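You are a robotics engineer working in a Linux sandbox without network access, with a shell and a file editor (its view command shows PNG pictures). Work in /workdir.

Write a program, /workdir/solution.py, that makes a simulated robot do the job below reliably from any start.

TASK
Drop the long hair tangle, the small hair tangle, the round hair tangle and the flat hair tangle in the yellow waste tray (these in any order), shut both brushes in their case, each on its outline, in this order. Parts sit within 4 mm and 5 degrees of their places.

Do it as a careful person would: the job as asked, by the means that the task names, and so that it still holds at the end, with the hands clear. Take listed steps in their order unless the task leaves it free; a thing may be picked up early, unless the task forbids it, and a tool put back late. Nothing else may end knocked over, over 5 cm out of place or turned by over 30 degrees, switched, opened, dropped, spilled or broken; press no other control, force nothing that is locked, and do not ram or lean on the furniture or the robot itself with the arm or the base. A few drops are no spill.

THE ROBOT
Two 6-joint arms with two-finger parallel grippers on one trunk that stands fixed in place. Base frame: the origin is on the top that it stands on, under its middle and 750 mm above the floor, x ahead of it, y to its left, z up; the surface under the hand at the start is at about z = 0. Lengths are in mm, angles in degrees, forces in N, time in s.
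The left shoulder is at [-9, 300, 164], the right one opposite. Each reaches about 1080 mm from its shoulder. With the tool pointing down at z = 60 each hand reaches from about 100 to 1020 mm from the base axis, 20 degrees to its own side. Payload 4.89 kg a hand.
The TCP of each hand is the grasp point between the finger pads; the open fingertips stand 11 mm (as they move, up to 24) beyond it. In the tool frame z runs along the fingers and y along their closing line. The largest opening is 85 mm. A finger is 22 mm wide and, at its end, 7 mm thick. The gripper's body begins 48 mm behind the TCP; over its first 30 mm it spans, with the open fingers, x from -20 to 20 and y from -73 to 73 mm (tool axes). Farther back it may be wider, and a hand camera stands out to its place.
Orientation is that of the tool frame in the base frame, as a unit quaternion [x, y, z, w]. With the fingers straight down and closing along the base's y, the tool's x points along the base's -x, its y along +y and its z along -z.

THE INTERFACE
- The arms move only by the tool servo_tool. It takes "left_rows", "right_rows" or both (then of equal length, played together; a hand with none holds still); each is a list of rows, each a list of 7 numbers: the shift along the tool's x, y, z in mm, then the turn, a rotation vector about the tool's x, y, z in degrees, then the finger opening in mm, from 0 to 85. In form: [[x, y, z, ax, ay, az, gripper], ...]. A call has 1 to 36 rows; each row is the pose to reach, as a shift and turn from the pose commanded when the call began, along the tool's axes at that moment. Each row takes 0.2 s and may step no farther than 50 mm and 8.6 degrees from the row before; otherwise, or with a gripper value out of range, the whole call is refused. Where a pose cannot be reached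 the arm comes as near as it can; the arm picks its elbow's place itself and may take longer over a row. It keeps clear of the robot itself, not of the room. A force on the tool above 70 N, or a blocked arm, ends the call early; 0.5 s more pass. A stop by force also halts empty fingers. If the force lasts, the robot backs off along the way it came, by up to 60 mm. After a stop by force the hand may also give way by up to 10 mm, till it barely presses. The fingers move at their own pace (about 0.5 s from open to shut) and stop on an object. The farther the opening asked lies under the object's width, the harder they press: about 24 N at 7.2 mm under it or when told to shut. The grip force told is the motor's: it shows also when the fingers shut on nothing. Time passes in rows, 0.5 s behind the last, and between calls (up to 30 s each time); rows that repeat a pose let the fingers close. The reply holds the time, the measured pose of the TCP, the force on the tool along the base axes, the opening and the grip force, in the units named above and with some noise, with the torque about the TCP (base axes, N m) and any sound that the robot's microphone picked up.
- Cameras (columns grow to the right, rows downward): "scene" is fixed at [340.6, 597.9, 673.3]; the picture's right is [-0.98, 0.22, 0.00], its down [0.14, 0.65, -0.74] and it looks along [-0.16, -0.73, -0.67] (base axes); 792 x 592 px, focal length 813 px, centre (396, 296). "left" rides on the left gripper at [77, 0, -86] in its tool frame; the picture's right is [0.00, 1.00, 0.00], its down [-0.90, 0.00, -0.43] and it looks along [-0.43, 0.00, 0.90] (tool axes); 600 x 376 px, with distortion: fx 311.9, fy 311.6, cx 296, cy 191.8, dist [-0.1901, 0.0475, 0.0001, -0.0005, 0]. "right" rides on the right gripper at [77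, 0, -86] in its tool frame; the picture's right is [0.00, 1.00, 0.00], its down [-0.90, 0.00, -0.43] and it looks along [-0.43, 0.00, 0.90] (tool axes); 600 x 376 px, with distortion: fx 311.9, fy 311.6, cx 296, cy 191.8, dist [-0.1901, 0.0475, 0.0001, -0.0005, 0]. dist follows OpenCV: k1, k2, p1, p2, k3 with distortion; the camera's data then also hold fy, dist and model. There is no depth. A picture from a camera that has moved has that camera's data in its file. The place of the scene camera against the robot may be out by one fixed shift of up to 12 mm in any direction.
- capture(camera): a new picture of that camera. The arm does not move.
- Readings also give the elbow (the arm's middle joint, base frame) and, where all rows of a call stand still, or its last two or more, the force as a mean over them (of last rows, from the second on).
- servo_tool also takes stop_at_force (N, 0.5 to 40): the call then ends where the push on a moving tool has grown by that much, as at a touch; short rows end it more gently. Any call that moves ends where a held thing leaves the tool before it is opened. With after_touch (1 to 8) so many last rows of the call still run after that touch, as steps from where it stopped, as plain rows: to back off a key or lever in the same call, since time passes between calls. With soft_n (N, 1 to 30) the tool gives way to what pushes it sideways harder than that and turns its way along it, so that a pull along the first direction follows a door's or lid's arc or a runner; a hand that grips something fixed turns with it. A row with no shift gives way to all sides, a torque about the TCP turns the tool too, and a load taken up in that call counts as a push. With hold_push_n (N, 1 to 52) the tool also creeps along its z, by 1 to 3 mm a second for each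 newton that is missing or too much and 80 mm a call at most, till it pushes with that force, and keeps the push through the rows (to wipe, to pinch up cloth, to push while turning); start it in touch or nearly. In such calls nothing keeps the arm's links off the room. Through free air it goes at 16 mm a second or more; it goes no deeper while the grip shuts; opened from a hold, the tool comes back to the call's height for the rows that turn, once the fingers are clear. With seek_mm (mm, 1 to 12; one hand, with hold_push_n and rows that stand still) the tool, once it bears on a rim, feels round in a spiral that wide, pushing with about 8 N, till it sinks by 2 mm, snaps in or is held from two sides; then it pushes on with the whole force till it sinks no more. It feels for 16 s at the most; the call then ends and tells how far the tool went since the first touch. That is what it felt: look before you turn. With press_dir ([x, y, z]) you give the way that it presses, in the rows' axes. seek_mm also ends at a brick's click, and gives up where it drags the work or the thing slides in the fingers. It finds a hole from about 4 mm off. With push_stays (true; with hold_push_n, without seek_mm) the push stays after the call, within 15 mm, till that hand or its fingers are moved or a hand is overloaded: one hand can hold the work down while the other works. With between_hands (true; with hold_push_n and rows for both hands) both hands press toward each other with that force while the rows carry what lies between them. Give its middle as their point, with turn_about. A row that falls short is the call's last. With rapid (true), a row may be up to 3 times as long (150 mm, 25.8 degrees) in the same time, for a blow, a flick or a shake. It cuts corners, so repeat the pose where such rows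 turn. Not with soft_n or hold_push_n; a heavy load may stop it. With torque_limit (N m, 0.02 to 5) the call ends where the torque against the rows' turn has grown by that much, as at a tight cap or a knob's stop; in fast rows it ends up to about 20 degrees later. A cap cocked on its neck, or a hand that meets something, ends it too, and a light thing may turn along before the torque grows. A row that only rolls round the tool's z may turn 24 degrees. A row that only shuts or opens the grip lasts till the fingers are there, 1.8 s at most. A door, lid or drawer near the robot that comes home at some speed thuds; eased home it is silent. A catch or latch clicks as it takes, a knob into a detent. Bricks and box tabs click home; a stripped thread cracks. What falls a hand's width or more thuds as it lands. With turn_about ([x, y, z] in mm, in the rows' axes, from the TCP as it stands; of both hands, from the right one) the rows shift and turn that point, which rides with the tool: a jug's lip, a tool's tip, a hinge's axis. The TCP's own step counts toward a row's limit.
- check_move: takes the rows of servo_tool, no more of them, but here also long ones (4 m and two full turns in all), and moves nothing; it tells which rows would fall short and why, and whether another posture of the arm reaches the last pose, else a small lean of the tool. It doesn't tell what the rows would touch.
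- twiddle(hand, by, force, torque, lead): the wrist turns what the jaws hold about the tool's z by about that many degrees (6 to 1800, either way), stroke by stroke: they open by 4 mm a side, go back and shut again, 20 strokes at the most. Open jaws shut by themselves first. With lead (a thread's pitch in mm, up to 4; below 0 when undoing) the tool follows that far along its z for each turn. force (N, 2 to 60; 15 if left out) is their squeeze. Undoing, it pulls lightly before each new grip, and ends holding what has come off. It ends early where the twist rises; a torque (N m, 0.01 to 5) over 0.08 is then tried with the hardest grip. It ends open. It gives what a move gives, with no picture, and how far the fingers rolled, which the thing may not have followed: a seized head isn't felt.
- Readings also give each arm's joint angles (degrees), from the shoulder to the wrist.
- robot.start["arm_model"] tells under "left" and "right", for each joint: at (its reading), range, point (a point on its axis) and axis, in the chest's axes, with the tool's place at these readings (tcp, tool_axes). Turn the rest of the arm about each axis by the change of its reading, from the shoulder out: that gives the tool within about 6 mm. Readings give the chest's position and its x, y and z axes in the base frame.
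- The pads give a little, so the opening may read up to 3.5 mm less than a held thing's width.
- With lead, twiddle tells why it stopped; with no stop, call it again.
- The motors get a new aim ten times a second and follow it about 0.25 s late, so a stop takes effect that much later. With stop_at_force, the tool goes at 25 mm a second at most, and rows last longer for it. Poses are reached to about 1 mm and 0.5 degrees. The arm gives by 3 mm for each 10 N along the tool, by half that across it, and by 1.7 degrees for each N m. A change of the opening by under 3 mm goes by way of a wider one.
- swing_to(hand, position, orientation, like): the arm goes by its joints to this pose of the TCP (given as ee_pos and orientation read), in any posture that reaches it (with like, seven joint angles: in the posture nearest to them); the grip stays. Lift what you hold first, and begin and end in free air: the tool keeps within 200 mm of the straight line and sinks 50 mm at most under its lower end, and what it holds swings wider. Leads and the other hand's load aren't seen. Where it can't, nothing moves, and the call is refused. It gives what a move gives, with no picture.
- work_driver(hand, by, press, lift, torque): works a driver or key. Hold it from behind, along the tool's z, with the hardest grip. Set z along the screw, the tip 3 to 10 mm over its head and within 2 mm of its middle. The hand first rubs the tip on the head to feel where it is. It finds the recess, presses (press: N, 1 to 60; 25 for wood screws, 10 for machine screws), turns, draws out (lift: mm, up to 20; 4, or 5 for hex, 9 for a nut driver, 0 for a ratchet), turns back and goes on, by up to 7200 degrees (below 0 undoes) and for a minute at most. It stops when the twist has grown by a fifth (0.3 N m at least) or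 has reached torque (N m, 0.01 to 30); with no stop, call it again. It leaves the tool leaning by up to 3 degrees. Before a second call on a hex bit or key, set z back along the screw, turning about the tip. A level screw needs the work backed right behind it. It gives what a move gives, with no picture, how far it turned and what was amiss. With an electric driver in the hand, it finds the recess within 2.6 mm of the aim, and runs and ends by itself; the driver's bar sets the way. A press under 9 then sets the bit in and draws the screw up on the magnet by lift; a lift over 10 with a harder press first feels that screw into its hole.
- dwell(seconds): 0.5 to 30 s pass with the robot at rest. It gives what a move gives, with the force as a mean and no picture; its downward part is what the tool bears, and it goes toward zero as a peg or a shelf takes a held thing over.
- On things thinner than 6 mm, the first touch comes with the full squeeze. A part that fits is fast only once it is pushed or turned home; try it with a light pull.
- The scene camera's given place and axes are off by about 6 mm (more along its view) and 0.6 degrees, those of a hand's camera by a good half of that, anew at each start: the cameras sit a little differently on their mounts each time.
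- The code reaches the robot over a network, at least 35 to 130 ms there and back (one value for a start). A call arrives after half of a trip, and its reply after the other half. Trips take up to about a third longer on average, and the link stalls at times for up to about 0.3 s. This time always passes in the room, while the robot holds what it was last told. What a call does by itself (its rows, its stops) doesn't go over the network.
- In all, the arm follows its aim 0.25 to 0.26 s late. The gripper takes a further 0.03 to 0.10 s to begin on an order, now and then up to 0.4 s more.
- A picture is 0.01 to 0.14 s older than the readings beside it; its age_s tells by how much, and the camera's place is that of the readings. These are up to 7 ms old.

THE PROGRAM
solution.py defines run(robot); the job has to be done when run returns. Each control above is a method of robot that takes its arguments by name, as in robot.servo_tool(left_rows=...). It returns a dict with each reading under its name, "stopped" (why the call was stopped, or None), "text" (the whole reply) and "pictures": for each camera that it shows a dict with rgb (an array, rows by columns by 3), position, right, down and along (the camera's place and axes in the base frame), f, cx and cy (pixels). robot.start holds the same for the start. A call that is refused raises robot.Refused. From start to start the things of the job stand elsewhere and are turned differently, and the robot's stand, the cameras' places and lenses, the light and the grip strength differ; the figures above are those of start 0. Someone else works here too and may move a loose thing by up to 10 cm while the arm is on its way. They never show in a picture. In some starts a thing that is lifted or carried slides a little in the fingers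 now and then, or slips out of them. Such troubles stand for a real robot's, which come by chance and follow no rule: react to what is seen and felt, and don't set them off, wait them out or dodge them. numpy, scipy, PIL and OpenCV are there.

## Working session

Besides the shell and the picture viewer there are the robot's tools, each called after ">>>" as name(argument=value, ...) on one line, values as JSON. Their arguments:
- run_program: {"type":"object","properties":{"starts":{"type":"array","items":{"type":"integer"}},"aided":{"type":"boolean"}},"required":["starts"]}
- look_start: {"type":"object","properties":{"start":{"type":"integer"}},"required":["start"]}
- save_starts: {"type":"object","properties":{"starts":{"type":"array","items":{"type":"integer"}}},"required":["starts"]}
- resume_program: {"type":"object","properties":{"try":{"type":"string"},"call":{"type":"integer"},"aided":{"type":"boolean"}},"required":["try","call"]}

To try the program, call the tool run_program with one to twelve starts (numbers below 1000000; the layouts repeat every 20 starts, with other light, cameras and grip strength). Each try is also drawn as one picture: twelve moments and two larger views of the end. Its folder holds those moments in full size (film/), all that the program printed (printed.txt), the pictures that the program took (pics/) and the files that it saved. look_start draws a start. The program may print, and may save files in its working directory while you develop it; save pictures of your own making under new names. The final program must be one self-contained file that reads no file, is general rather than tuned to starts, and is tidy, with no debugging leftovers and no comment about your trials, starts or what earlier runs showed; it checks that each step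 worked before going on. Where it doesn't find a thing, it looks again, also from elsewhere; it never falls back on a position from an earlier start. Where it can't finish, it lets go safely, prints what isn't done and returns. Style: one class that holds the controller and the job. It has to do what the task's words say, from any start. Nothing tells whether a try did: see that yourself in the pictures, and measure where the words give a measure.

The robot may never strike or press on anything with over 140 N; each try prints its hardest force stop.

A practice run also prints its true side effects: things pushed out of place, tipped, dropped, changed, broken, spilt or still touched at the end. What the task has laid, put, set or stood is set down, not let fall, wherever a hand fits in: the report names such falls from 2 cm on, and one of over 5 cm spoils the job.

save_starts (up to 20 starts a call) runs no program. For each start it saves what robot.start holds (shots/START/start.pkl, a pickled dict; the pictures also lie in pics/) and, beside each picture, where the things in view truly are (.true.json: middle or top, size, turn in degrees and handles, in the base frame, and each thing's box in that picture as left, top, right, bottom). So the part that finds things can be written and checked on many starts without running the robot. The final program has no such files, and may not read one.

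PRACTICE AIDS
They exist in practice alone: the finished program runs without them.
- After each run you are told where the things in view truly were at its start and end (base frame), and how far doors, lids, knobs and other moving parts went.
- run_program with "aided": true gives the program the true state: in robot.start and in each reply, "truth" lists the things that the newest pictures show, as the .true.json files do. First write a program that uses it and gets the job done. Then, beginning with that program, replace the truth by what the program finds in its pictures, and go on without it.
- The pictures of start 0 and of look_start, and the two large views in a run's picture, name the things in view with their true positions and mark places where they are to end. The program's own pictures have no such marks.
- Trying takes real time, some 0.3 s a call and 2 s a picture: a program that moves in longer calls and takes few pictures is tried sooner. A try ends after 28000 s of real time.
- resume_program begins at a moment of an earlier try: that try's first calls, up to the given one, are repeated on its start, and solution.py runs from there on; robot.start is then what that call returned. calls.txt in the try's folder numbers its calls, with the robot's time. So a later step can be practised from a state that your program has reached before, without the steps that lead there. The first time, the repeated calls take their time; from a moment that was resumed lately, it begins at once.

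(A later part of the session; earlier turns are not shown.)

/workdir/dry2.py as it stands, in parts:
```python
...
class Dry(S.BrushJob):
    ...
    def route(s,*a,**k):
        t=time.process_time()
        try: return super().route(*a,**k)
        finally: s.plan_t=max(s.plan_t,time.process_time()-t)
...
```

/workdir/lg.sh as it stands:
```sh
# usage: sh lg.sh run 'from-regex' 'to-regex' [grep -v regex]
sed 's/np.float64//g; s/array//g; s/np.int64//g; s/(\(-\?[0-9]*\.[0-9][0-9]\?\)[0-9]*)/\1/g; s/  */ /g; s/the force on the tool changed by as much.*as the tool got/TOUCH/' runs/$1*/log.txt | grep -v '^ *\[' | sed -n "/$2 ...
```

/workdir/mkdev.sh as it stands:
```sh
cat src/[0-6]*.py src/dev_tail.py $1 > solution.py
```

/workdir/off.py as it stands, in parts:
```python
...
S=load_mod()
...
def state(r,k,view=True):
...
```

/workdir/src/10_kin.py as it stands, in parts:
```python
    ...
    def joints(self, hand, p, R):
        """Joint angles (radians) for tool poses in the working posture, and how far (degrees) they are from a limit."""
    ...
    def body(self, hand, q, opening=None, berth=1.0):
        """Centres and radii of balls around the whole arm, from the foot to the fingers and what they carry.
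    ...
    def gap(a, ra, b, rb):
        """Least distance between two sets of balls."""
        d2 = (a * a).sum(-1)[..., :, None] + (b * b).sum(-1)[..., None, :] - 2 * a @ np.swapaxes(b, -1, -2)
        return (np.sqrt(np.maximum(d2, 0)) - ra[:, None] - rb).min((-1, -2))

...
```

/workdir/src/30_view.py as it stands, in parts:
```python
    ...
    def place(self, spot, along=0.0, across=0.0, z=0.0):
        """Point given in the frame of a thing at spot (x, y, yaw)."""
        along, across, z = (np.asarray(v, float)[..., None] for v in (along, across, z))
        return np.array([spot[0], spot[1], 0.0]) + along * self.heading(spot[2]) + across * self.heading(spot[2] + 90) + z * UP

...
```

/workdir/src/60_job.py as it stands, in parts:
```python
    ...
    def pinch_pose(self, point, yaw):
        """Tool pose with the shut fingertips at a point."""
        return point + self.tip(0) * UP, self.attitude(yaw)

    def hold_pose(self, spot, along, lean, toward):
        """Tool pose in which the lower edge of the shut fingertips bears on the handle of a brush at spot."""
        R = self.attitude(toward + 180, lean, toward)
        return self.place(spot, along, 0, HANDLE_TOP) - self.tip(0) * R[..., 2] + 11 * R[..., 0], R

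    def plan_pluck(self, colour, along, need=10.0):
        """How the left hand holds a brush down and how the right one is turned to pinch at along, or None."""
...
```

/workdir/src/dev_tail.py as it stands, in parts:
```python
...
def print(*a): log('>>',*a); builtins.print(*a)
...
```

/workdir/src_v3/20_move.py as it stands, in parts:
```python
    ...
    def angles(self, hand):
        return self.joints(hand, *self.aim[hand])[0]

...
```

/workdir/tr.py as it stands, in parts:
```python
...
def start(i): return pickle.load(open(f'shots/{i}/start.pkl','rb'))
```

```bash
cd /workdir; sed -n 201,520p src/60_job.py; cat src/90_tail.py src/dev_tail.py
```

```text
            raise Trouble("the fingers shut on something thicker than hair")
        self.pinching = True
        self.rise("right", 40, step=4)
        self.rise("right", p[2] + draw - self.aim["right"][0][2], step=8)

    def worth_pinching(self, point):
        """What still looks like hair after several pinches is left alone."""
        return sum(np.linalg.norm((point - spot)[:2]) < 12 for spot in self.pinched_at) < 4

    def hair_to_pluck(self, colour):
        """Look at a brush, and return where along it there are tangles to pluck."""
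        alongs = self.hair_on(colour, self.inspect(colour))
        return [along for along in alongs if self.worth_pinching(self.place(self.things[colour], along))]

    def pluck(self, colour, along):
        """Pull one tangle off a brush."""
        (hold, turn), spot = self.plan_pluck(colour, along), self.things[colour]
        p, R = self.pinch_pose(self.place(spot, along, 0, BRISTLE_TOP - 0.5), spot[2] + turn)
        self.travel("right", p + 75 * UP, R, 50)
        self.hold_down(colour, hold)
        if np.linalg.norm(self.aim["right"][0] - p) > 85:
            self.travel("right", p + 75 * UP, R, 50, make_way=False)
        self.pinch(p, R, DRAW)
        self.rise("left", 50)
        self.park("left")

    def drop_point(self):
        """The next bare point of the tray's floor."""
        return self.place(self.things["tray"], *[(22, 34), (-22, -34), (-22, 34), (22, -34)][self.binned % 4], 20)

    def drop_pose(self):
        """Tool pose with the fingertips low over that point."""
        options = []
        for turn, lean, toward in itertools.product((0, 180, 90, -90), (0, 15, 30), range(0, 360, 45)):
            R = self.attitude(self.things["tray"][2] + turn, lean, toward)
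            p = self.drop_point() - self.tip(0) * R[:, 2]
            room = self.room("right", p + np.array([[0], [110]]) * UP, R, opening=26, touch=("tray", "counter")).min()
            effort = np.abs(self.joints("right", p, R)[0] - self.angles("right")).max()
            options.append((min(room, 12) - 0.2 * lean - effort, room, p, R))
        _, room, p, R = max(options, key=lambda option: option[0])
        if room < 0:
            raise Trouble("the right hand cannot reach into the tray")
        return p, R

    def view_of_tray(self):
        """A view in which the tray has been found: from where the right hand is, or else from a better place."""
        view = self.snap("right")
        return view if self.locate("tray", view) else self.inspect("tray")

    def discard(self):
        """Let go of the pinched tangle in the tray, and see whether it lies there."""
        for _ in range(4):
            p, R = self.drop_pose()
            self.travel("right", p + 110 * UP, R, step=28)
            self.view_of_tray()
            p, R = self.drop_pose()
            if np.linalg.norm(self.aim["right"][0] - p - 110 * UP) < 15:
                break
        self.travel("right", p + 60 * UP, R, step=28)
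        if self.move("right", p, step=8, stop_at_force=8) and self.aim["right"][0][2] > p[2] + 8:
            raise Trouble("the fingers met something above the tray")
        self.grip("right", 26)
        self.pinching = False
        self.rise("right", 110, step=20)
        if self.hair_in_tray(self.view_of_tray()) > 45 or self.hair_in_tray(self.inspect("tray")) > 45:
            self.binned += 1

    def clean(self, colour):
        """Take the tangles off a brush to the tray, one by one."""
        for _ in range(10):
            if self.pinching:
                self.discard()
            hair = self.hair_to_pluck(colour)
            if not hair:
                return
            if self.hemmed_in(colour):
                self.slide_clear(colour)
            elif all(self.plan_pluck(colour, along) for along in hair):
                self.pluck(colour, hair[-1])
            else:
                self.lay_elsewhere(colour, lambda: all(self.plan_pluck(colour, along, 15) for along in hair))
        raise Trouble(f"there is still hair on the {colour} brush")

    def loose_tangle(self):
        """Search the counter for a dropped tangle, and make sure of it from straight above. Returns where it is, or None."""
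        def around(near, height, reach):
            points = near + np.array(list(itertools.product((-reach, 0, reach), (-reach, 0, reach), (0,))))
            view = self.look("right", points, height, (0, 90, -90, 180))
            return filter(self.worth_pinching, self.loose_hair(view, near, reach))

        for y, depth in itertools.product(np.arange(self.things["tray"][1], 60, 190), (300, 130)):
            for point in around(np.array([self.wall - depth, y, 0]), 300, 135):
                for tangle in around(point, 180, 25):
                    return tangle
        return None

    def pick_up_tangle(self, point):
        """Pinch a tangle that lies loose at a point, the fingers turned to where they have room."""
        under = [name for name, box in self.obstacles() if self.box_gap(point, box) < 0] + ["counter"]
        point = np.array([*point[:2], 0.5 + HANDLE_TOP * any(colour in under for colour in BRUSHES)])
        poses = [self.pinch_pose(point + aside * self.heading(yaw), yaw) + (aside,) for yaw in range(0, 360, 20) for aside in (0, 6, -6)]
        p, R, _ = max(poses, key=lambda pose: min(self.room("right", *pose[:2], opening=50, touch=under), 12) - 0.5 * abs(pose[2])
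                      + self.rng.uniform(0, 2))
        self.travel("right", p + 75 * UP, R, 50)
        self.pinch(p, R, 75)

    def gather(self):
        """Pick up tangles that have dropped on their way to the tray; a brush that one lies against is laid elsewhere."""
        def apart(colour):
            return min(self.box_gap(point, box) for name, box in self.obstacles() if name == colour)

        for _ in range(10):
            if self.pinching:
                self.discard()
            point = self.loose_tangle() if self.binned < TANGLES else None
            if point is None:
                return
            colour = min(BRUSHES, key=apart)
            if apart(colour) < 14 and self.hair_to_pluck(colour):
                self.clean(colour)
            elif not -6 < apart(colour) < 14:
                self.pick_up_tangle(point)
            elif self.hemmed_in(colour):
                self.slide_clear(colour)
            else:
                self.lay_elsewhere(colour, lambda: apart(colour) > 45)

    def clear_hair(self):
        """Bring all tangles to the tray. One that drops may land on a brush, so those are looked at again after a search."""
        for _ in range(3):
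            before = self.binned
            for colour in BRUSHES:
                self.attempt(self.clean, colour)
            with contextlib.suppress(Trouble):
                self.attempt(self.gather)
            if self.binned >= TANGLES or self.binned == before:
                return

    # ------------------------------------------------------------------ stowing

    def stow(self, colour):
        """Lay a brush on its outline, and again if it is not well on it."""
        def choose(hands=HANDS):
            return self.choose_grip(colour, self.outline_pose(colour), hands)

        if colour in self.seats:
            del self.seats[colour]
            self.things[colour] = self.outline_pose(colour)
        for _ in range(6):
            view = self.inspect(colour)
            if not self.bare(colour):
                self.locate("case", view)
                along, across, yaw, z, tilt = self.relative(self.things[colour], self.outline_pose(colour))
                if np.hypot(along, across) < 2.6 and abs(yaw) < 3 and z < CASE_FLOOR + 3 and abs(tilt) < 3:
                    self.seats[colour] = self.relative(self.things.pop(colour), self.things["case"])
                    return
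            choice = choose()
            if self.hemmed_in(colour):
                self.slide_clear(colour)
            elif choice:
                self.inspect("case", choice[0])
                choice = choose(choice[:1])
                if choice:
                    self.carry(colour, self.outline_pose(colour), choice)
            else:
                self.lay_elsewhere(colour, choose)
        raise Trouble(f"the {colour} brush does not lie on its outline")

    # ------------------------------------------------------------------ the lid

    def tab_pose(self, angle, lean, flip, corner):
        """Tool pose that has the lid's tab in one corner of the fingertips, so that they clear the lid's wall.

        The fingers lean to point toward the latch side; corner is 1 for the one on the latch side, else -1.
        """
        case, a = self.things["case"], np.radians(angle)
        tab = self.place(case, HINGE + TAB_REACH * np.cos(a) - TAB_RISE * np.sin(a), 0,
                         HINGE_Z + TAB_REACH * np.sin(a) + TAB_RISE * np.cos(a))
        R = self.attitude(case[2] + 180, lean, case[2])
        p = tab - (self.tip(TAB_WIDTH) - 4.2) * R[..., 2] - corner * 7.0 * R[..., 0]
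        return p, R * ([-1, -1, 1] if flip else [1, 1, 1])

    def plan_swing(self, hand, flip, corner, angles):
        """Cost and leans of the swing through these lid angles that leaves room and lets the tab turn least in the fingers."""
        leans = np.arange(-56.0, 38, 2)
        p, R = self.tab_pose(*np.meshgrid(angles, leans, indexing="ij"), flip, corner)
        how = dict(opening=56, touch=("case", "counter"), other=self.parked(hand))
        room = np.array([self.room(hand, *poses, **how) for poses in zip(p, R)])
        for k in (0, -1):
            room[k] = np.minimum(room[k], self.room(hand, p[k] - 50 * R[k, ..., 2], R[k], **how))
        slant, (least, most) = 90 + leans - angles[:, None], {1: (-120, -10), -1: (14, 84)}[corner]
        cost = np.where((room > 4) & (slant >= least) & (slant <= most), 0.2 * np.maximum(16 - room, 0), np.inf)
        cost += 0.02 * np.maximum(np.abs(leans) - 36, 0)
        q, turn = self.joints(hand, p, R)[0], leans[:, None] - leans
        total, came_from = cost[0] + 0.5 * np.abs(q[0] - self.angles(hand)).max(1), []
        for k in range(1, len(angles)):
            smooth = (np.abs(turn) <= 4) & (np.abs(q[k][:, None] - q[k - 1]).max(-1) < 0.25)
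            options = total + np.where(smooth, 0.05 * (turn - angles[k] + angles[k - 1]) ** 2, np.inf)
            came_from.append(options.argmin(1))
            total = options.min(1) + cost[k]
        path = [total.argmin()]
        for choice in came_from[::-1]:
            path.append(choice[path[-1]])
        return total.min() + self.rng.uniform(0, 3 * self.setbacks), ndimage.uniform_filter1d(leans[path[::-1]], 3, mode="nearest")

    def swing_lid(self, corner, ends):
        """Pinch the lid's tab lightly and lead it to the first of these angles that a hand can follow."""
        for end in ends:
            angles = np.linspace(self.lid, end, 32)
            plans = [(*self.plan_swing(*way, corner, angles), *way) for way in itertools.product(HANDS, (False, True))]
            cost, leans, hand, flip = min(plans, key=lambda plan: plan[0])
            if np.isfinite(cost):
                break
        else:
            raise Trouble("no hand can follow the lid")
        self.park(HANDS[hand == "left"])
        p, R = self.tab_pose(self.lid, leans[0], flip, corner)
        self.travel(hand, p - 50 * R[:, 2], R, 58)
        self.confirm("lid", self.snap(hand))
        self.move(hand, p - 14 * R[:, 2], R)
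        self.move(hand, p, step=4, stop_at_force=5)
        caught = self.grip(hand, TAB_WIDTH - 3) > TAB_WIDTH - 1.8
        if caught:
            self.clicked = False
            self.play(hand, zip(*self.tab_pose(angles, leans, flip, corner)))
            self.things["case"][4] = end if end == LID_UPRIGHT else 0
        self.grip(hand, 56)
        self.move(hand, self.aim[hand][0] - 50 * self.aim[hand][1][:, 2])
        if not caught:
            raise Trouble("missed the tab of the lid")

    def press_lid(self):
        """Press the lowered lid into its latch with a fingertip. Returns whether it went all the way down."""
        options, point = [], self.place(self.things["case"], 55, 0, LID_TOP)
        for hand, yaw, lean, toward in itertools.product(HANDS, range(0, 360, 45), (0, 20), range(0, 360, 90)):
            R = self.attitude(yaw, lean, toward)
            p = point + (11 * abs(R[2, 0]) + 7 * abs(R[2, 1])) * UP - self.tip(0) * R[:, 2]
            room = self.room(hand, p + np.array([[0], [60]]) * UP, R, opening=0, touch=("case",), other=self.parked(hand)).min()
            options.append((min(room, 15) - 0.2 * lean, hand, p, R))
        _, hand, p, R = max(options, key=lambda option: option[0])
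        self.travel(hand, p + 60 * UP, R, 0)
        self.move(hand, p + 20 * UP)
        self.move(hand, p - 9 * UP, step=2, stop_at_force=20)
        down = self.pose(hand)[0][2] < p[2] + 1.5
        self.rise(hand, 60)
        return down

    def shut_lid(self):
        """Stand the lid up, lead it down from the other side, and make sure of the latch."""
        for _ in range(6):
            self.inspect("case")
            if self.lid > LID_UPRIGHT + 12:
                self.swing_lid(1, [LID_UPRIGHT])
            elif self.lid > LID_AJAR:
                self.swing_lid(-1, [end for end in (0, 12, 25, 40) if end < self.lid])
            elif self.clicked or self.press_lid() or self.clicked:
                return
        raise Trouble("the lid does not latch")

    # ------------------------------------------------------------------ the job

    def back_off(self):
        """Put a carried brush back where it was taken from, and lift both hands off the work."""
        for hand in HANDS:
            if self.load[hand] is not None:
                if self.width(hand) > 10:
                    p, R = self.picked_at
                    if self.aim[hand][0][2] < p[2] + 44:
                        self.rise(hand, p[2] + 48 - self.aim[hand][0][2], step=8)
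                    self.travel(hand, p + 48 * UP, R, step=28)
                    self.move(hand, p - 6 * UP, step=4, stop_at_force=3)
                self.let_go(hand)
        for hand in HANDS[::-1]:
            if self.aim[hand][0][2] < 110:
                self.rise(hand, 50)

    def attempt(self, step, *arguments, tries=5):
        """Do a step; after a setback, back off, find all things anew and begin it again."""
        for self.setbacks in range(tries):
            try:
                if self.setbacks:
                    self.back_off()
                    self.survey()
                return step(*arguments)
            except Trouble as trouble:
                print(f"Setback: {trouble}.")
        raise Trouble("too many setbacks")

    def undone(self):
        """The parts of the job that are not known to be done."""
        parts = [f"{TANGLES - self.binned} of the tangles were not seen to land in the tray"] * (self.binned < TANGLES)
        parts += [f"the {colour} brush is not on its outline" for colour in BRUSHES if colour not in self.seats]
        return parts + ["the case is not shut"] * (not self.shut)

    def run(self):
        try:
            self.attempt(self.survey, tries=2)
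            for hand in HANDS:
                self.attempt(self.calibrate, hand)
            self.clear_hair()
            # The first brush is looked at once more, as it may have been nudged while the second was laid.
            for colour in BRUSHES + BRUSHES[:1]:
                self.attempt(self.stow, colour)
            self.attempt(self.shut_lid)
            self.shut = True
        except Trouble as trouble:
            print(f"Giving up: {trouble}.")
        for step in (self.back_off, lambda: self.park("left"), lambda: self.park("right")):
            try:
                step()
            except Trouble as trouble:
                print(f"Could not clear the hands: {trouble}.")
        print("Not done: " + "; ".join(self.undone()) + "." if self.undone() else "The job is done.")


def run(robot):
    BrushJob(robot).run()


# ---- development logging
import pickle, traceback, builtins, sys
LOG=open('log.txt','w'); META=[]
np.set_printoptions(linewidth=200,suppress=True,precision=2)
def log(*a): builtins.print(*a,file=LOG,flush=True)
def print(*a): log('>>',*a); builtins.print(*a)
def chain():
    f=sys._getframe(2); n=[]
    while f:
        if f.f_code.co_filename==chain.__code__.co_filename and f.f_code.co_name not in('w','run','attempt','clear_hair','<lambda>','<listcomp>','look'): n.append(f.f_code.co_name)
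        f=f.f_back
    return '/'.join(n[::-1])
def short(a): return [x for x in a if not isinstance(x,dict) and not callable(x) and not (isinstance(x,list) and x and isinstance(x[0],dict))]
def watch(name,pre=False):
    f=getattr(BrushJob,name)
    def w(self,*a,**k):
        if pre: log('%.0f'%self.now['clock'],name,*short(a))
        try: r=f(self,*a,**k)
        except Trouble as e:
            log('   !',name,e,{h:(self.width(h),self.now[h+'_ee_pos']) for h in HANDS}); raise
        if not pre: log('    ',name,*short(a)[:1],'->',r)
        return r
    setattr(BrushJob,name,w)
for n in 'survey calibrate inspect carry slide_clear lay_elsewhere pluck discard gather pinch stow swing_lid press_lid back_off'.split(): watch(n,True)
for n in 'grip fit hair_on hair_in_tray loose_hair search relative landing_pose press_lid'.split(): watch(n)
_snap,_play,_agree=BrushJob.snap,BrushJob.play,BrushJob.agreement
def snap(self,hand):
    v=_snap(self,hand)
    META.append(dict(tag=chain(),view={k:x for k,x in v.items() if k not in('rgb','tint')},things={k:x.copy() for k,x in self.things.items()},seats=dict(self.seats),carried=self.carried,
        err=dict(self.mount_error),white=dict(self.white),wall=self.wall,busy=self.busy,pose={h:self.pose(h) for h in HANDS},w={h:self.width(h) for h in HANDS},clock=self.now['clock'],truth=self.now.get('truth')))
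    pickle.dump(META,open('meta.pkl','wb')); log('    pic',len(META)-1,hand,META[-1]['tag']); return v
def play(self,hand,poses,*a,**k):
    poses=list(poses); r=_play(self,hand,poses,*a,**k)
    if r or k or self.clicked: log('    play',chain(),hand,r,'off',self.pose(hand)[0]-poses[-1][0],'w',self.width(hand),'click'*self.clicked)
    return r
def agreement(self,*a):
    r=_agree(self,*a)
    if sys._getframe(1).f_code.co_name in('confirm','locate'): log('     agree',r)
    return r
BrushJob.snap,BrushJob.play,BrushJob.agreement=snap,play,agreement
def run(robot):
    b=BrushJob(robot)
    try: b.run()
    finally: log(b.things,b.seats,b.mount_error); builtins.print('seats',[(s[:3]-[OUTLINE_SIDE[c],0,90]).round(1) for c,s in b.seats.items()])
```

```bash
cd /workdir; ls runs/036_start60004*; cat runs/036_start60004*/printed.txt; grep -n -B12 -A3 'fell short' runs/036_start60004*/log.txt | sed 's/np.float64//g; s/array//g' | cut -c1-220 | head -90
```

```text
calls.txt
film
film.png
log.txt
meta.pkl
pics
printed.txt
solution.py
INJ mint dropped at 0.48 [ 311. -394.   74.]
Setback: injected: held thing left.
Setback: the left hand was stopped on its way: fell short.
INJ hair dropped at [ 369. -590.  202.]
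Setback: injected: held thing left.
Setback: the left hand was stopped on its way: fell short.
Setback: the left hand was stopped on its way: fell short.
Giving up: too many setbacks.
Not done: 4 of the tangles were not seen to land in the tray; the mint brush is not on its outline; the pink brush is not on its outline; the case is not shut.
seats []
45-    pic 13 right survey
46-     search case -> [((368.0), (-176.0), np.int64(-76))]
47-     search tray -> [((355.99999999999994), (-748.0), np.int64(-92)), ((360.0), (-744.0), np.int64(-168))]
48-     search mint -> [((316.0), (-388.0), np.int64(-8)), ((180.0), (-360.0), np.int64(168))]
49-     search pink -> [((247.99999999999997), (-540.0), np.int64(0)), ((107.99999999999999), (-548.0), np.int64(-176))]
50-142 inspect mint
51-    pic 14 right clean/hair_to_pluck/inspect/inspect
52-     fit mint -> (([ 317.68, -388.86,   -9.04,    0.  ,    0.  ]), 199, (0.8460071249561896))
53-     relative ((394.68755562208344), (-400.6151581822755), 0) -> [77.9   0.48  9.04]
54-     relative ((357.82671213731896), (-398.4954411564497), 0) -> [41.16 -3.21  9.04]
55-     hair_on mint -> [(41.1621621621624), (77.89843749999964)]
56-153 pluck mint 77.89843749999964
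57:    play clean/pluck/hold_down/travel/travel left fell short off [12.12 66.57 30.25] w 0.0 
58:   ! pluck the left hand was stopped on its way: fell short {'left': (0.0, [282.4, -307.0, 128.8]), 'right': (50.1, [249.7, -759.4, 329.7])}
59:>> Setback: the left hand was stopped on its way: fell short.
60-179 back_off
61-179 survey
62-    pic 15 left survey
--
104-     fit tray -> (([ 352.86, -744.48,  -90.74,    0.  ,    0.  ]), 133, (0.9627906516883176))
105-     hair_in_tray -> 0
106-297 inspect tray
107-    pic 25 right clean/discard/discard/inspect/inspect
108-     fit tray -> (([ 352.98, -744.04,  -90.88,    0.  ,    0.  ]), 133, (0.9668737606754213))
109-     hair_in_tray -> 0
110-302 inspect mint
111-    pic 26 right clean/hair_to_pluck/inspect/inspect
112-     fit mint -> (([ 318.09, -389.26,   -9.25,    0.  ,    0.  ]), 199, (0.8392850735451192))
113-     relative ((357.7474906226026), (-399.12987082566093), 0) -> [40.73 -3.37  9.25]
114-     hair_on mint -> [(40.730158730158564)]
115-306 pluck mint 40.730158730158564
116:    play clean/pluck/hold_down/travel/travel left fell short off [18.47 93.59 42.39] w 0.0 
117:   ! pluck the left hand was stopped on its way: fell short {'left': (0.0, [274.0, -283.1, 142.0]), 'right': (50.2, [248.6, -759.2, 331.1])}
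118:>> Setback: the left hand was stopped on its way: fell short.
119-324 back_off
120-324 survey
121-    pic 27 left survey
122-    pic 28 right survey
123-    pic 29 right survey
124-     search case -> [((368.0), (-176.0), np.int64(-76))]
125-     search tray -> [((355.99999999999994), (-748.0), np.int64(-92)), ((363.99999999999994), (-748.0), np.int64(-168))]
126-     search mint -> [((316.0), (-388.0), np.int64(-8)), ((180.0), (-360.0), np.int64(168))]
127-     search pink -> [((247.99999999999997), (-544.0), np.int64(0)), ((107.99999999999999), (-548.0), np.int64(-176))]
128-337 inspect mint
129-    pic 30 right clean/hair_to_pluck/inspect/inspect
130-     fit mint -> (([ 317.99, -389.18,   -9.31,    0.  ,    0.  ]), 199, (0.8658592073098498))
131-     relative ((356.4011593934868), (-398.53499536952796), 0) -> [39.42 -3.01  9.31]
132-     hair_on mint -> [(39.42207792207777)]
133-350 pluck mint 39.42207792207777
134:    play clean/pluck/hold_down/travel/travel left fell short off [18.96 90.44 44.79] w 0.1 
135:   ! pluck the left hand was stopped on its way: fell short {'left': (0.1, [274.4, -286.1, 144.4]), 'right': (50.5, [249.9, -760.6, 329.8])}
136:>> Setback: the left hand was stopped on its way: fell short.
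137->> Giving up: too many setbacks.
138-374 back_off
139->> Not done: 4 of the tangles were not seen to land in the tray; the mint brush is not on its outline; the pink brush is not on its outline; the case is not shut.
```

```bash
cd /workdir; tail -40 runs/036_start60004*/calls.txt | cut -c1-200; cat inj_lib.py
```

```text
83 259.2 s servo_tool
84 263.0 s servo_tool
85 265.6 s servo_tool
86 265.7 s capture
87 268.4 s servo_tool
88 271.7 s servo_tool
89 271.7 s capture
90 274.9 s servo_tool
91 275.0 s capture
92 288.3 s servo_tool
93 288.4 s capture
94 291.0 s servo_tool
95 294.2 s servo_tool
96 295.3 s servo_tool
97 297.3 s servo_tool
98 297.4 s capture
99 301.6 s servo_tool
100 301.6 s capture
101 305.6 s servo_tool
102 305.6 s capture
103 310.6 s servo_tool
104 315.0 s servo_tool
105 319.4 s servo_tool
106 324.0 s servo_tool
107 327.6 s servo_tool
108 327.7 s capture
109 330.5 s servo_tool
110 333.7 s servo_tool
111 333.8 s capture
112 337.0 s servo_tool
113 337.0 s capture
114 349.6 s servo_tool
115 349.7 s capture
116 355.1 s servo_tool
117 359.1 s servo_tool
118 361.1 s servo_tool
119 365.3 s servo_tool
120 369.7 s servo_tool
121 374.4 s servo_tool
122 379.2 s servo_tool


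# ---- fault injection
RNG=None; LEFT={}
_run=run
def run(robot):
    global RNG
    RNG=np.random.default_rng(int(np.asarray(robot.start['pictures']['scene']['rgb']).sum())+SEED)
    LEFT.update(BUDGET); _run(robot)
def fire(kind,p):
    if LEFT.get(kind,0)>0 and RNG.uniform()<p:
        LEFT[kind]-=1; return True
    return False
def say(*a): print('INJ',*a)
_discard=BrushJob.discard
def discard(self):
    if self.pinching and fire('hair',0.5):
        here=self.aim['right'][0]; k=RNG.uniform(0.1,0.6)
        to=here+k*(self.drop_point()-here)*(1,1,0)+np.append(RNG.normal(0,12,2),0)
        if self.room('right',to,self.aim['right'][1])<10: to=here
        self.travel('right',to,self.aim['right'][1],step=28); self.grip('right',26); self.grip('right',0); say('hair dropped at',to.round())
        if RNG.uniform()<0.5: raise Trouble('injected: held thing left')
    _discard(self)
BrushJob.discard=discard
_inspect=BrushJob.inspect
def inspect(self,name,*a):
    v=_inspect(self,name,*a)
    if sys._getframe(1).f_code.co_name!='stow' or name=='case' or self.things[name][3]==0:
        if fire('move',MOVE_P):
            d=np.append(self.heading(RNG.uniform(0,360))[:2]*RNG.uniform(15,100),(RNG.normal(0,8),0,0)); PENDING[name]=d
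    return v
PENDING={}
def apply(self,*names):
    for n in names:
        if n in PENDING and n in self.things:
            d=PENDING.pop(n); self.things[n]=self.things[n]+d; say('belief of',n,'off by',d[:3].round(),'before',sys._getframe(1).f_code.co_name)
BrushJob.inspect=inspect
_hair_on=BrushJob.hair_on
def hair_on(self,c,v):
    r=_hair_on(self,c,v); apply(self,c)
    if fire('tray',0.3): PENDING['tray']=np.append(self.heading(RNG.uniform(0,360))[:2]*RNG.uniform(30,100),(RNG.normal(0,8),0,0)); apply(self,'tray')
    return r
BrushJob.hair_on=hair_on
_choose=BrushJob.choose_grip
def choose_grip(self,c,*a,**k):
    if sys._getframe(1).f_code.co_name=='choose' and PENDING:
        apply(self,c,'case'); a=(self.outline_pose(c),)+a[1:]
    return _choose(self,c,*a,**k)
BrushJob.choose_grip=choose_grip
_swing=BrushJob.swing_lid
def swing_lid(self,corner,ends):
    apply(self,'case')
    if fire('lid',0.6):
        end=RNG.uniform(ends[0]+8,self.lid-12); say('lid left at',round(end)); _swing(self,corner,[end]); self.things['case'][4]=ends[0]; return
    _swing(self,corner,ends)
    if self.clicked and fire('click',1): self.clicked=False; say('click unheard')
BrushJob.swing_lid=swing_lid
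_carry,_travel=BrushJob.carry,BrushJob.travel
def travel(self,hand,p,R,*a,**k):
    if self.load[hand] is not None and sys._getframe(1).f_code.co_name=='carry':
        if fire('brush',0.6):
            kk=RNG.uniform(0.0,1.1); mid=self.between(self.aim[hand],(p,R),min(kk,1)); mid=(mid[0]+np.append(RNG.normal(0,6,2),0),mid[1])
            if self.room(hand,*mid)<10: mid=(mid[0]+14*UP,mid[1])
            _travel(self,hand,*mid,step=28); self.grip(hand,34); self.grip(hand,0); say(self.carried,'dropped at',round(kk,2),mid[0].round())
            raise Trouble('injected: held thing left')
        if fire('slide',0.6):
            d=RNG.uniform(-9,9); p=p+d*R[:,0]*(1,1,0); say('slide',round(d,1)); SLIDE[0]=d
    _travel(self,hand,p,R,*a,**k)
SLIDE=[0]
BrushJob.travel=travel
```

```bash
cd /workdir; cat > solution.py <<'E'
def run(robot):
    print(robot.start['text'])
E
sed -n 1,56p runs/036_start60004*/log.txt | sed 's/np.float64//g; s/array//g' | cut -c1-200; sed -n 40,62p runs/036_start60004*/calls.txt
```

```text
0 survey
    pic 0 left survey
    pic 1 right survey
    pic 2 right survey
     search case -> [((368.0), (-180.0), np.int64(-76))]
     search tray -> [((359.99999999999994), (-752.0), np.int64(-92)), ((367.99999999999994), (-752.0), np.int64(-172))]
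     search mint -> [((264.0), (-384.0), np.int64(-20)), ((128.0), (-348.0), np.int64(172))]
     search pink -> [((251.99999999999997), (-544.0), np.int64(0)), ((111.99999999999999), (-556.0), np.int64(-172))]
14 calibrate left
    pic 3 left calibrate
    pic 4 left calibrate
    pic 5 left calibrate
     fit outlines -> (([ 366.71, -176.28,  -75.34,    0.  ,  176.  ]), 1306, (0.8995968309471016))
43 calibrate right
    pic 6 right calibrate
    pic 7 right calibrate
    pic 8 right calibrate
     fit outlines -> (([ 366.25, -174.95,  -75.38,    0.  ,  176.  ]), 1302, (0.9708538690198526))
62 inspect mint
    pic 9 right clean/hair_to_pluck/inspect/inspect
     fit mint -> (([ 261.39, -380.68,  -19.41,    0.  ,    0.  ]), 199, (0.7730225833051889))
     search mint -> [((260.0), (-380.0), np.int64(-20)), ((136.0), (-324.0), np.int64(152))]
     fit mint -> (([ 261.35, -380.75,  -19.45,    0.  ,    0.  ]), 199, (0.7931930102014713))
     relative ((335.6990461129101), (-405.4056928676306), 0) -> [78.32  1.51 19.45]
     relative ((298.09937500359746), (-397.1513338203709), 0) -> [40.11 -3.23 19.45]
     hair_on mint -> [(40.11409395973153), (78.31629392971237)]
66 lay_elsewhere mint
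66 carry mint [ 385. -400.    0.    0.    0.] ('right', 180, -12, -13.0)
    pic 10 right clean/lay_elsewhere/carry/take_hold
     fit mint -> (([ 261.64, -380.55,  -19.57,    0.  ,    0.  ]), 187, (0.7516582284145006))
     agree (187, (0.7589348942061348))
    play clean/lay_elsewhere/carry/take_hold/move right None off [ 0.63  0.25 -0.43] w 35.3 
     grip right -> 21.5
     grip right -> 34.7
     grip right -> 0.0
>> INJ mint dropped at 0.48 [ 311. -394.   74.]
   ! carry injected: held thing left {'left': (85.2, [400.2, 298.9, 421.0]), 'right': (0.0, [310.2, -394.1, 74.5])}
   ! lay_elsewhere injected: held thing left {'left': (85.2, [400.2, 298.9, 421.0]), 'right': (0.0, [310.2, -394.1, 74.5])}
>> Setback: injected: held thing left.
117 back_off
     grip right -> 12.0
120 survey
    pic 11 left survey
    pic 12 right survey
    pic 13 right survey
     search case -> [((368.0), (-176.0), np.int64(-76))]
     search tray -> [((355.99999999999994), (-748.0), np.int64(-92)), ((360.0), (-744.0), np.int64(-168))]
     search mint -> [((316.0), (-388.0), np.int64(-8)), ((180.0), (-360.0), np.int64(168))]
     search pink -> [((247.99999999999997), (-540.0), np.int64(0)), ((107.99999999999999), (-548.0), np.int64(-176))]
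142 inspect mint
    pic 14 right clean/hair_to_pluck/inspect/inspect
     fit mint -> (([ 317.68, -388.86,   -9.04,    0.  ,    0.  ]), 199, (0.8460071249561896))
     relative ((394.68755562208344), (-400.6151581822755), 0) -> [77.9   0.48  9.04]
     relative ((357.82671213731896), (-398.4954411564497), 0) -> [41.16 -3.21  9.04]
     hair_on mint -> [(41.1621621621624), (77.89843749999964)]
153 pluck mint 77.89843749999964
40 128.6 s servo_tool
41 129.6 s servo_tool
42 132.2 s servo_tool
43 132.2 s capture
44 135.0 s servo_tool
45 138.4 s servo_tool
46 138.5 s capture
47 141.6 s servo_tool
48 141.7 s capture
49 153.1 s servo_tool
50 153.2 s capture
51 159.1 s servo_tool
52 163.1 s servo_tool
53 165.1 s servo_tool
54 169.4 s servo_tool
55 173.8 s servo_tool
56 178.6 s servo_tool
57 182.6 s servo_tool
58 182.7 s capture
59 185.4 s servo_tool
60 188.7 s servo_tool
61 188.8 s capture
62 191.9 s servo_tool
```

>>> resume_program(try="036_start60004", call=119)

```text
start 60004: the program ran to its end; ended at 364 s after 0 calls; force stops 0; side effects: none; picture: runs/037_start60004/film.png
truly, at the start (base frame, mm): long hair tangle middle [293.0, -539.0, 32.0]; waste tray top [353.0, -745.0, 4.0], turned -91.0 degrees; small hair tangle middle [335.0, -544.0, 32.0]; round hair tangle middle [337.0, -407.0, 32.0]; flat hair tangle middle [299.0, -397.0, 32.0]; brush case middle [366.0, -176.0, 12.0], turned -75.0 degrees; mint hairbrush middle [262.0, -381.0, 14.0], turned -20.0 degrees; pink hairbrush middle [248.0, -544.0, 14.0], turned 0.0 degrees; brush case lid middle [325.0, -17.0, 16.0], turned to 175.4 degrees (shut 0.0, open 176.0); yellow waste tray middle [353.0, -745.0, 18.0], turned -91.0 degrees; lilac hairbrush middle [256.0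, 210.0, 14.0], turned 3.0 degrees; brush-cleaning rake middle [201.0, 130.0, 7.0], turned 10.0 degrees; plastic cup middle [355.0, 300.0, 50.0], turned -90.0 degrees
truly, at the end (base frame, mm): long hair tangle middle [293.0, -539.0, 32.0]; waste tray top [353.0, -745.0, 4.0], turned -91.0 degrees; small hair tangle middle [335.0, -544.0, 32.0]; round hair tangle middle [380.0, -571.0, 9.0]; flat hair tangle middle [361.0, -400.0, 32.0]; brush case middle [366.0, -176.0, 12.0], turned -75.0 degrees; mint hairbrush middle [321.0, -392.0, 14.0], turned -9.0 degrees; pink hairbrush middle [248.0, -544.0, 14.0], turned 0.0 degrees; yellow waste tray middle [353.0, -745.0, 18.0], turned -91.0 degrees; plastic cup middle [355.0, 300.0, 50.0], turned -90.0 degrees; spray bottle middle [390.0, 545.0, 135.0], turned 0.0 degrees; hair dryer middle [417.0, 412.0, 35.0], turned -90.0 degrees; top right table drawer middle [56.0, -544.0, -131.0], slid to 0.0 (shut 0.0, open 344.0); lilac hairbrush middle [256.0, 210.0, 14.0], turned 3.0 degrees
truly, parts that move: brush case lid turns from 0 (shut) to 176 (open) degrees: 175.4 at the start, 175.4 to 175.4 on the way, 175.4 at the end; top right table drawer slides from 0 (shut) to 344 (open) mm: 0 at the start, 0 to 0 on the way, 0 at the end
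clock: 363.9
left_ee_pos: [399.2, 299.2, 420.4]
left_orientation: [-0.002, 1.0, -0.001, 0.001]
left_wrist_force: [0.1, 0.1, -0.2]
left_moment: [-0.01, 0.0, 0.01]
left_grip_width: 85.2
left_gripper_force: 0.0
left_joint angles: [-2.4, -20.1, 0.0, 95.4, 75.4, 89.9, -2.1]
left_elbow: [-85.5, 407.7, 563.1]
right_ee_pos: [304.2, -575.4, 227.1]
right_orientation: [0.596, 0.803, 0.001, -0.001]
right_wrist_force: [0.9, 0.4, 0.1]
right_moment: [-0.02, 0.04, -0.01]
right_grip_width: 50.2
right_gripper_force: 0.0
right_joint angles: [-60.0, -32.9, 0.0, 130.4, 97.3, 90.0, 13.2]
right_elbow: [-48.5, -220.0, 520.3]
right joints allow a turn about the tool's z of: [160.0, -180.0]
chest position: [-0.0, 0.0, 164.1]
chest axes: [[1.0, 0.0, 0.0], [0.0, 1.0, 0.0], [0.0, 0.0, 1.0]]
```

>>> resume_program(try="036_start60004", call=121)

```text
start 60004: the program ran to its end; ended at 373 s after 0 calls; force stops 0; side effects: none; picture: runs/038_start60004/film.png
truly, at the start (base frame, mm): long hair tangle middle [293.0, -539.0, 32.0]; waste tray top [353.0, -745.0, 4.0], turned -91.0 degrees; small hair tangle middle [335.0, -544.0, 32.0]; round hair tangle middle [337.0, -407.0, 32.0]; flat hair tangle middle [299.0, -397.0, 32.0]; brush case middle [366.0, -176.0, 12.0], turned -75.0 degrees; mint hairbrush middle [262.0, -381.0, 14.0], turned -20.0 degrees; pink hairbrush middle [248.0, -544.0, 14.0], turned 0.0 degrees; brush case lid middle [325.0, -17.0, 16.0], turned to 175.4 degrees (shut 0.0, open 176.0); yellow waste tray middle [353.0, -745.0, 18.0], turned -91.0 degrees; lilac hairbrush middle [256.0, 210.0, 14.0], turned 3.0 degrees; brush-cleaning rake middle [201.0, 130.0, 7.0], turned 10.0 degrees; plastic cup middle [355.0, 300.0, 50.0],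 turned -90.0 degrees
truly, at the end (base frame, mm): long hair tangle middle [293.0, -539.0, 32.0]; waste tray top [353.0, -745.0, 4.0], turned -91.0 degrees; small hair tangle middle [335.0, -544.0, 32.0]; round hair tangle middle [380.0, -571.0, 9.0]; flat hair tangle middle [361.0, -400.0, 32.0]; brush case middle [366.0, -176.0, 12.0], turned -75.0 degrees; mint hairbrush middle [321.0, -392.0, 14.0], turned -9.0 degrees; pink hairbrush middle [248.0, -544.0, 14.0], turned 0.0 degrees; brush case lid middle [325.0, -17.0, 16.0], turned to 175.4 degrees (shut 0.0, open 176.0); yellow waste tray middle [353.0, -745.0, 18.0], turned -91.0 degrees; old toothbrush middle [210.0, 65.0, 9.0], turned -10.0 degrees; top right table drawer middle [56.0, -544.0, -131.0], slid to 0.0 (shut 0.0, open 344.0); brush-cleaning rake middle [201.0, 130.0, 7.0], turned 10.0 degrees
truly, parts that move: brush case lid turns from 0 (shut) to 176 (open) degrees: 175.4 at the start, 175.4 to 175.4 on the way, 175.4 at the end; spray bottle trigger turns from 0 (shut) to 20 (open) degrees: -0 at the start, -0 to -0 on the way, -0 at the end; hair dryer switch slides from 0 (shut) to 24 (open) mm: -0 at the start, -0 to -0 on the way, -0 at the end; top right table drawer slides from 0 (shut) to 344 (open) mm: 0 at the start, 0 to 0 on the way, 0 at the end
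clock: 372.9
left_ee_pos: [274.4, -285.8, 144.6]
left_orientation: [-0.524, 0.821, -0.176, -0.141]
left_wrist_force: [0.1, 0.1, -0.2]
left_moment: [-0.01, 0.0, 0.01]
left_grip_width: 0.0
left_gripper_force: 32.9
left_joint angles: [57.3, 28.5, 0.0, 94.0, 143.3, 73.9, 125.3]
left_elbow: [164.7, 245.1, 535.9]
left hand out of reach, approached as far as the arm can: row 20 (row 20: the arm would meet the other arm; short by 32.0 mm and 4.0 degrees)
right_ee_pos: [250.3, -760.8, 329.3]
right_orientation: [-0.382, 0.924, -0.001, 0.001]
right_wrist_force: [0.4, 0.1, -0.4]
right_moment: [0.03, -0.01, 0.02]
right_grip_width: 50.0
right_gripper_force: 0.0
right_joint angles: [-81.0, -17.3, 0.0, 107.1, 89.9, 89.8, -126.0]
right_elbow: [43.0, -294.7, 568.0]
left joints allow a turn about the tool's z of: [300.0, -50.0]
chest position: [-0.0, 0.0, 164.1]
chest axes: [[1.0, -0.0001, 0.0], [0.0001, 1.0, 0.0], [0.0, 0.0, 1.0]]
```

```bash
cd /workdir; sh mkdev.sh; cat off.py; cat > t13.py <<'E'
from off import *
b=state('036_start60004',30)
b=b[0] if isinstance(b,tuple) else b
ql=np.radians([57.3, 28.5, 94.0, 143.3, 73.9, 125.3]); qr=np.radians([-81.0, -17.3, 107.1, 89.9, 89.8, -126.0])
from scipy.spatial.transform import Rotation as Ro
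pl,Rl=np.array([274.4, -285.8, 144.6]),Ro.from_quat([-0.524, 0.821, -0.176, -0.141]).as_matrix()
pr,Rr=np.array([250.3, -760.8, 329.3]),Ro.from_quat([-0.382, 0.924, -0.001, 0.001]).as_matrix()
print(np.degrees(b.joints('left',pl,Rl)[0]),np.degrees(b.joints('right',pr,Rr)[0]))
for berth in (0,1):
    cl,rl=b.body('left',b.joints('left',pl,Rl)[0],0,berth); cr,rr=b.body('right',b.joints('right',pr,Rr)[0],50,berth)
    d=np.linalg.norm(cl[:,None]-cr,axis=-1)-rl[:,None]-rr
    for k in np.argsort(d.ravel())[:8]:
        i,j=np.unravel_index(k,d.shape); print(berth,i,j,d[i,j].round(1),cl[i].round(),cr[j].round())
print(b.things['mint'])
hold,turn=b.plan_pluck('mint',39.4); print(hold,turn)
p,R=b.hold_pose(b.things['mint'],*hold)
for z in (0,60):
    cl,rl=b.body('left',b.joints('left',p+z*S.UP,R)[0],0); cr,rr=b.body('right',b.joints('right',pr,Rr)[0],50)
    d=np.linalg.norm(cl[:,None]-cr,axis=-1)-rl[:,None]-rr
    i,j=np.unravel_index(d.argmin(),d.shape); print(p+z*S.UP,i,j,d[i,j].round(1),cl[i].round(),cr[j].round())
E
python3 t13.py
```

```text
"""offline helpers: rebuild job state from a run's meta.pkl"""
import pickle, glob, json, numpy as np, cv2, importlib.util, os
np.set_printoptions(linewidth=200,suppress=True,precision=2)
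def load_mod():
    src=''.join(open(f).read() for f in sorted(glob.glob('/workdir/src/[0-9]*.py')))
    import types
    m=types.ModuleType('sol'); exec(compile(src,'sol','exec'),m.__dict__); return m
S=load_mod()
class Fake:
    class Refused(Exception): pass
    def __init__(s,n): s.start=pickle.load(open(f'/workdir/shots/{n%20}/start.pkl','rb'))
def rundir(r):
    return r if os.path.isdir(r) else sorted(glob.glob(f'/workdir/runs/{r}*'))[0]
_meta={}
def meta(r):
    d=rundir(r)
    if d not in _meta: _meta[d]=pickle.load(open(d+'/meta.pkl','rb'))
    return _meta[d]
def picfile(r,k):
    fs=sorted(f for f in glob.glob(rundir(r)+'/pics/*.png') if not os.path.basename(f).startswith('000'))
    return fs[k]
def state(r,k,view=True):
    d=rundir(r); M=meta(r)[k]
    b=S.BrushJob(Fake(int(d.split('start')[-1])))
    b.things={n:x.copy() for n,x in M['things'].items()}; b.seats=dict(M['seats']); b.carried=M['carried']
    b.mount_error=dict(M['err']); b.white=dict(M['white']); b.wall=M['wall']; b.busy=M['busy']; b.aim=dict(M['pose'])
    from scipy.spatial.transform import Rotation
    for h in S.HANDS:
        b.now[h+'_ee_pos']=M['pose'][h][0]; b.now[h+'_orientation']=Rotation.from_matrix(M['pose'][h][1]).as_quat(); b.now[h+'_grip_width']=M['w'][h]; b.opening[h]=min(85,M['w'][h])
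    v=None
    if view:
        v=dict(M['view'],rgb=cv2.imread(picfile(r,k))[...,::-1]); v=b.develop(v)
    return b,v
def draw(b,v,items,scale=2,gamma=0.7):
    im=cv2.resize((255*(v['rgb'][...,::-1]/255.)**gamma).astype(np.uint8),None,fx=scale,fy=scale,interpolation=cv2.INTER_CUBIC)
    for name,pose in items:
        e=b.posed(name,b.shape(name,pose),pose); idx,clear,off,_=b.trace(v,e,3.6)
        for (x,y),c,o in zip(b.project(v,e[idx,:3]),clear,off):
            cv2.circle(im,(int((x+.5)*scale),int((y+.5)*scale)),1,(0,255,0) if c>0.3 and abs(o)<1.8 else (0,0,255),-1)
    return im
[ 57.33  28.54  94.02 143.43  74.01 125.39] [ -81.02  -17.25  107.07   89.9    89.86 -125.94]
0 39 7 6.7 [ 246. -308.  266.] [ 192. -367.  265.]
0 39 8 13.8 [ 246. -308.  266.] [ 189. -352.  316.]
0 39 6 30.7 [ 246. -308.  266.] [ 194. -383.  215.]
0 39 9 46.6 [ 246. -308.  266.] [ 187. -336.  367.]
0 52 5 48.1 [ 269. -296.  131.] [ 216. -395.  164.]
0 55 5 48.5 [ 274. -298.  132.] [ 216. -395.  164.]
0 40 7 49.2 [ 259. -277.  268.] [ 192. -367.  265.]
0 40 8 49.6 [ 259. -277.  268.] [ 189. -352.  316.]
1 39 7 -19.3 [ 246. -308.  266.] [ 192. -367.  265.]
1 39 8 -12.2 [ 246. -308.  266.] [ 189. -352.  316.]
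1 39 6 4.7 [ 246. -308.  266.] [ 194. -383.  215.]
1 39 9 20.6 [ 246. -308.  266.] [ 187. -336.  367.]
1 52 5 22.1 [ 269. -296.  131.] [ 216. -395.  164.]
1 55 5 22.5 [ 274. -298.  132.] [ 216. -395.  164.]
1 40 7 23.2 [ 259. -277.  268.] [ 192. -367.  265.]
1 40 8 23.6 [ 259. -277.  268.] [ 189. -352.  316.]
[ 318.09 -389.26   -9.25    0.      0.  ]
[ -64.   30. -105.] 180
[ 255.53 -376.69   39.61] 39 5 -77.0 [ 250. -396.  164.] [ 216. -395.  164.]
[ 255.53 -376.69   99.61] 46 5 -50.6 [ 237. -352.  133.] [ 216. -395.  164.]
```

```bash
cd /workdir; cat dry2.py; cat ed.py; cat >> t13.py <<'E'
print('----')
spot=b.things['mint']
pp,RR=b.pinch_pose(b.place(spot,39.4,0,28.2),spot[2]+turn)
b.aim['right']=(pp+75*S.UP,RR); b.opening['right']=50
for op in (0,85):
    b.opening['left']=op
    print(op,b.gap(*b.body('left',b.joints('left',p+60*S.UP,R)[0]),*b.body('right',b.angles('right'))))
    try: print([len(l) for l in b.route('left',p+60*S.UP,R,(0,op))])
    except S.Trouble as e: print(e)
E
python3 t13.py | sed -n '/----/,$p'
```

```text
"""kinematic dry run with a world model; usage: python dry2.py MOVE(0/1) seed layouts..."""
import os; os.environ['OMP_NUM_THREADS']=os.environ['OPENBLAS_NUM_THREADS']='1'
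import sys,time,io,contextlib
from off import *
from scipy.spatial.transform import Rotation as Rot
RUNS={0:'025_start60000',1:'019_start21',2:'019_start22',3:'019_start23',**{k:f'020_start{1000+k}' for k in range(4,12)},**{k:f'021_start{50000+k}' for k in range(12,20)}}
def names():
    f=sys._getframe(1); n=[]
    while f: n.append(f.f_code.co_name); f=f.f_back
    return n
class Dry(S.BrushJob):
    def __init__(s,lay):
        super().__init__(Fake(lay)); M=[m for m in meta(RUNS[lay]) if m['tag'].startswith('clean')][0]
        s.W={k:v.copy() for k,v in M['things'].items()}; s.true_wall=M['wall']; s.hair={'mint':[41,80],'pink':[44,87]}; s.t=0; s.least=(99,''); s.notes=[]; s.plan_t=0; s.low=(999,'')
    def snap(s,hand): return dict(camera=hand)
    def counter_edge(s,v): return s.true_wall-400
    def search(s,name,*a): return [tuple(s.W[name][:3])]
    def fit(s,name,views,pose,*a,**k):
        if name==s.carried: return pose,200,1
        return s.W['case' if name=='outlines' else name].copy(),1000,1
    def agreement(s,name,views,pose,*a): return 200,float(np.abs(s.W['case' if name=='lid' else name]-pose)[:3].max()<5)
    def end_for_end(s,*a): return False
    def hair_on(s,c,v): return list(s.hair[c])
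    def hair_in_tray(s,v): return 100
    def pluck(s,c,a): super().pluck(c,a); s.hair[c].pop()
    def let_go(s,hand): s.W[s.carried]=s.things[s.carried].copy(); s.notes.append([n for n in names() if n in('slide_clear','lay_elsewhere','stow')][0][:3]); super().let_go(hand)
    def swing_lid(s,corner,ends): super().swing_lid(corner,ends); s.W['case']=s.things['case'].copy(); s.clicked=True
    def take_hold(s,c,hand,*g): s.w=S.GRIP_WIDTH[g[-1]]; super().take_hold(c,hand,*g)
    def route(s,*a,**k):
        t=time.process_time()
        try: return super().route(*a,**k)
        finally: s.plan_t=max(s.plan_t,time.process_time()-t)
    def play(s,hand,poses,openings=None,**o):
        poses=list(poses); w=s.opening[hand] if openings is None else list(openings)[-1]; n=names(); prev=s.aim[hand]
        for p,R in poses:
            assert np.linalg.norm(p-prev[0])<50 and np.degrees(Rot.from_matrix(prev[1].T@R).magnitude())<8.6,n; prev=p,R
        if n[1]=='travel':
            q=s.joints(hand,np.array([x[0] for x in poses]),np.array([x[1] for x in poses]))[0]; c,r=s.body(hand,q,w,berth=0)
            g=min((s.box_gap(c[:,18:],box)-r[18:]).min() for k,box in s.obstacles() if k!='counter'); s.least=min(s.least,(round(g),n[2]))
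        p,R=poses[-1]
        if 'hold_push_n' in o: p=p-5*S.UP
        s.t+=0.2*len(poses)+0.6; s.aim[hand]=p,R; s.opening[hand]=w
        if w==0 and (('take_hold' in n and 'travel' not in n) or s.load[hand] is not None): w=s.w
        if 'swing_lid' in n and w==41: w=44
        s.now.update({hand+'_ee_pos':p,hand+'_orientation':Rot.from_matrix(R).as_quat(),hand+'_grip_width':w})
    def shove(s,rng):
        s.things,s.wall,s.busy=s.W,s.true_wall,1e4; busy=s.place(s.W['case'],[80,80,-250,-250],[118,-118,118,-118])[:,1].max()
        while True:
            n=rng.choice(['case','case','tray','mint','pink']); old=s.W[n].copy(); d=np.append(s.heading(rng.uniform(0,360))[:2]*rng.uniform(50,100),(rng.uniform(-20,20),0,0)); s.W[n]=old+d
            ext={'case':((-250,80),(-118,118)),'tray':((-60,60),(-80,80))}.get(n,((-112,112),(-20,20)))
            pts=s.place(s.W[n],*np.meshgrid(np.linspace(*ext[0],15),np.linspace(*ext[1],9))).reshape(-1,3)
            if pts[:,0].max()<s.wall-10 and pts[:,1].max()<busy+50 and np.hypot(pts[:,0],pts[:,1]).min()>80 and np.hypot(pts[:,0],abs(pts[:,1])-300).min()>110 and s.W[n][0]>s.wall-400 and all(s.box_gap(pts,b).min()>5 for k,b in s.obstacles() if k not in(n,'counter')): break
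            s.W[n]=old
        s.things={}; s.busy=250; return f'{n} {d[:3].round()} -> {s.W[n][:3].round()}'
def one(a):
    lay,move,seed=a; b=Dry(lay); what=b.shove(np.random.default_rng(100*seed+lay)) if move else ''; b.rng=np.random.default_rng(seed); t0=time.process_time(); o=io.StringIO()
    with contextlib.redirect_stdout(o): b.run()
    return f'{lay} s{seed} {what} t {b.t:.0f} cpu {time.process_time()-t0:.0f} route {b.plan_t:.1f} least {b.least} {" ".join(b.notes)} | '+' '.join(dict.fromkeys(o.getvalue().replace('The job is done.','ok').split('\n')))[:260]
if __name__=='__main__':
    from multiprocessing import Pool
    jobs=[(l,int(sys.argv[1]),int(s)) for s in sys.argv[2].split(',') for l in (list(map(int,sys.argv[3:])) or range(20))]
    with Pool(2) as pool:
        for r in pool.imap(one,jobs): print(r,flush=True)
def sub(p,old,new):
    p='/workdir/src/'+[f for f in __import__('os').listdir('/workdir/src') if f.startswith(p)][0]
    s=open(p).read(); assert s.count(old)==1,(p,s.count(old),old[:60]); open(p,'w').write(s.replace(old,new))
def between(p,a,b,new):
    p='/workdir/src/'+[f for f in __import__('os').listdir('/workdir/src') if f.startswith(p)][0]
    s=open(p).read(); i=s.index(a); j=s.index(b,i) if b else len(s); open(p,'w').write(s[:i]+new+s[j:])
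----
0 13.724564656562805
[36, 84, 18]
85 -0.4842744532366936
[70, 40]
```

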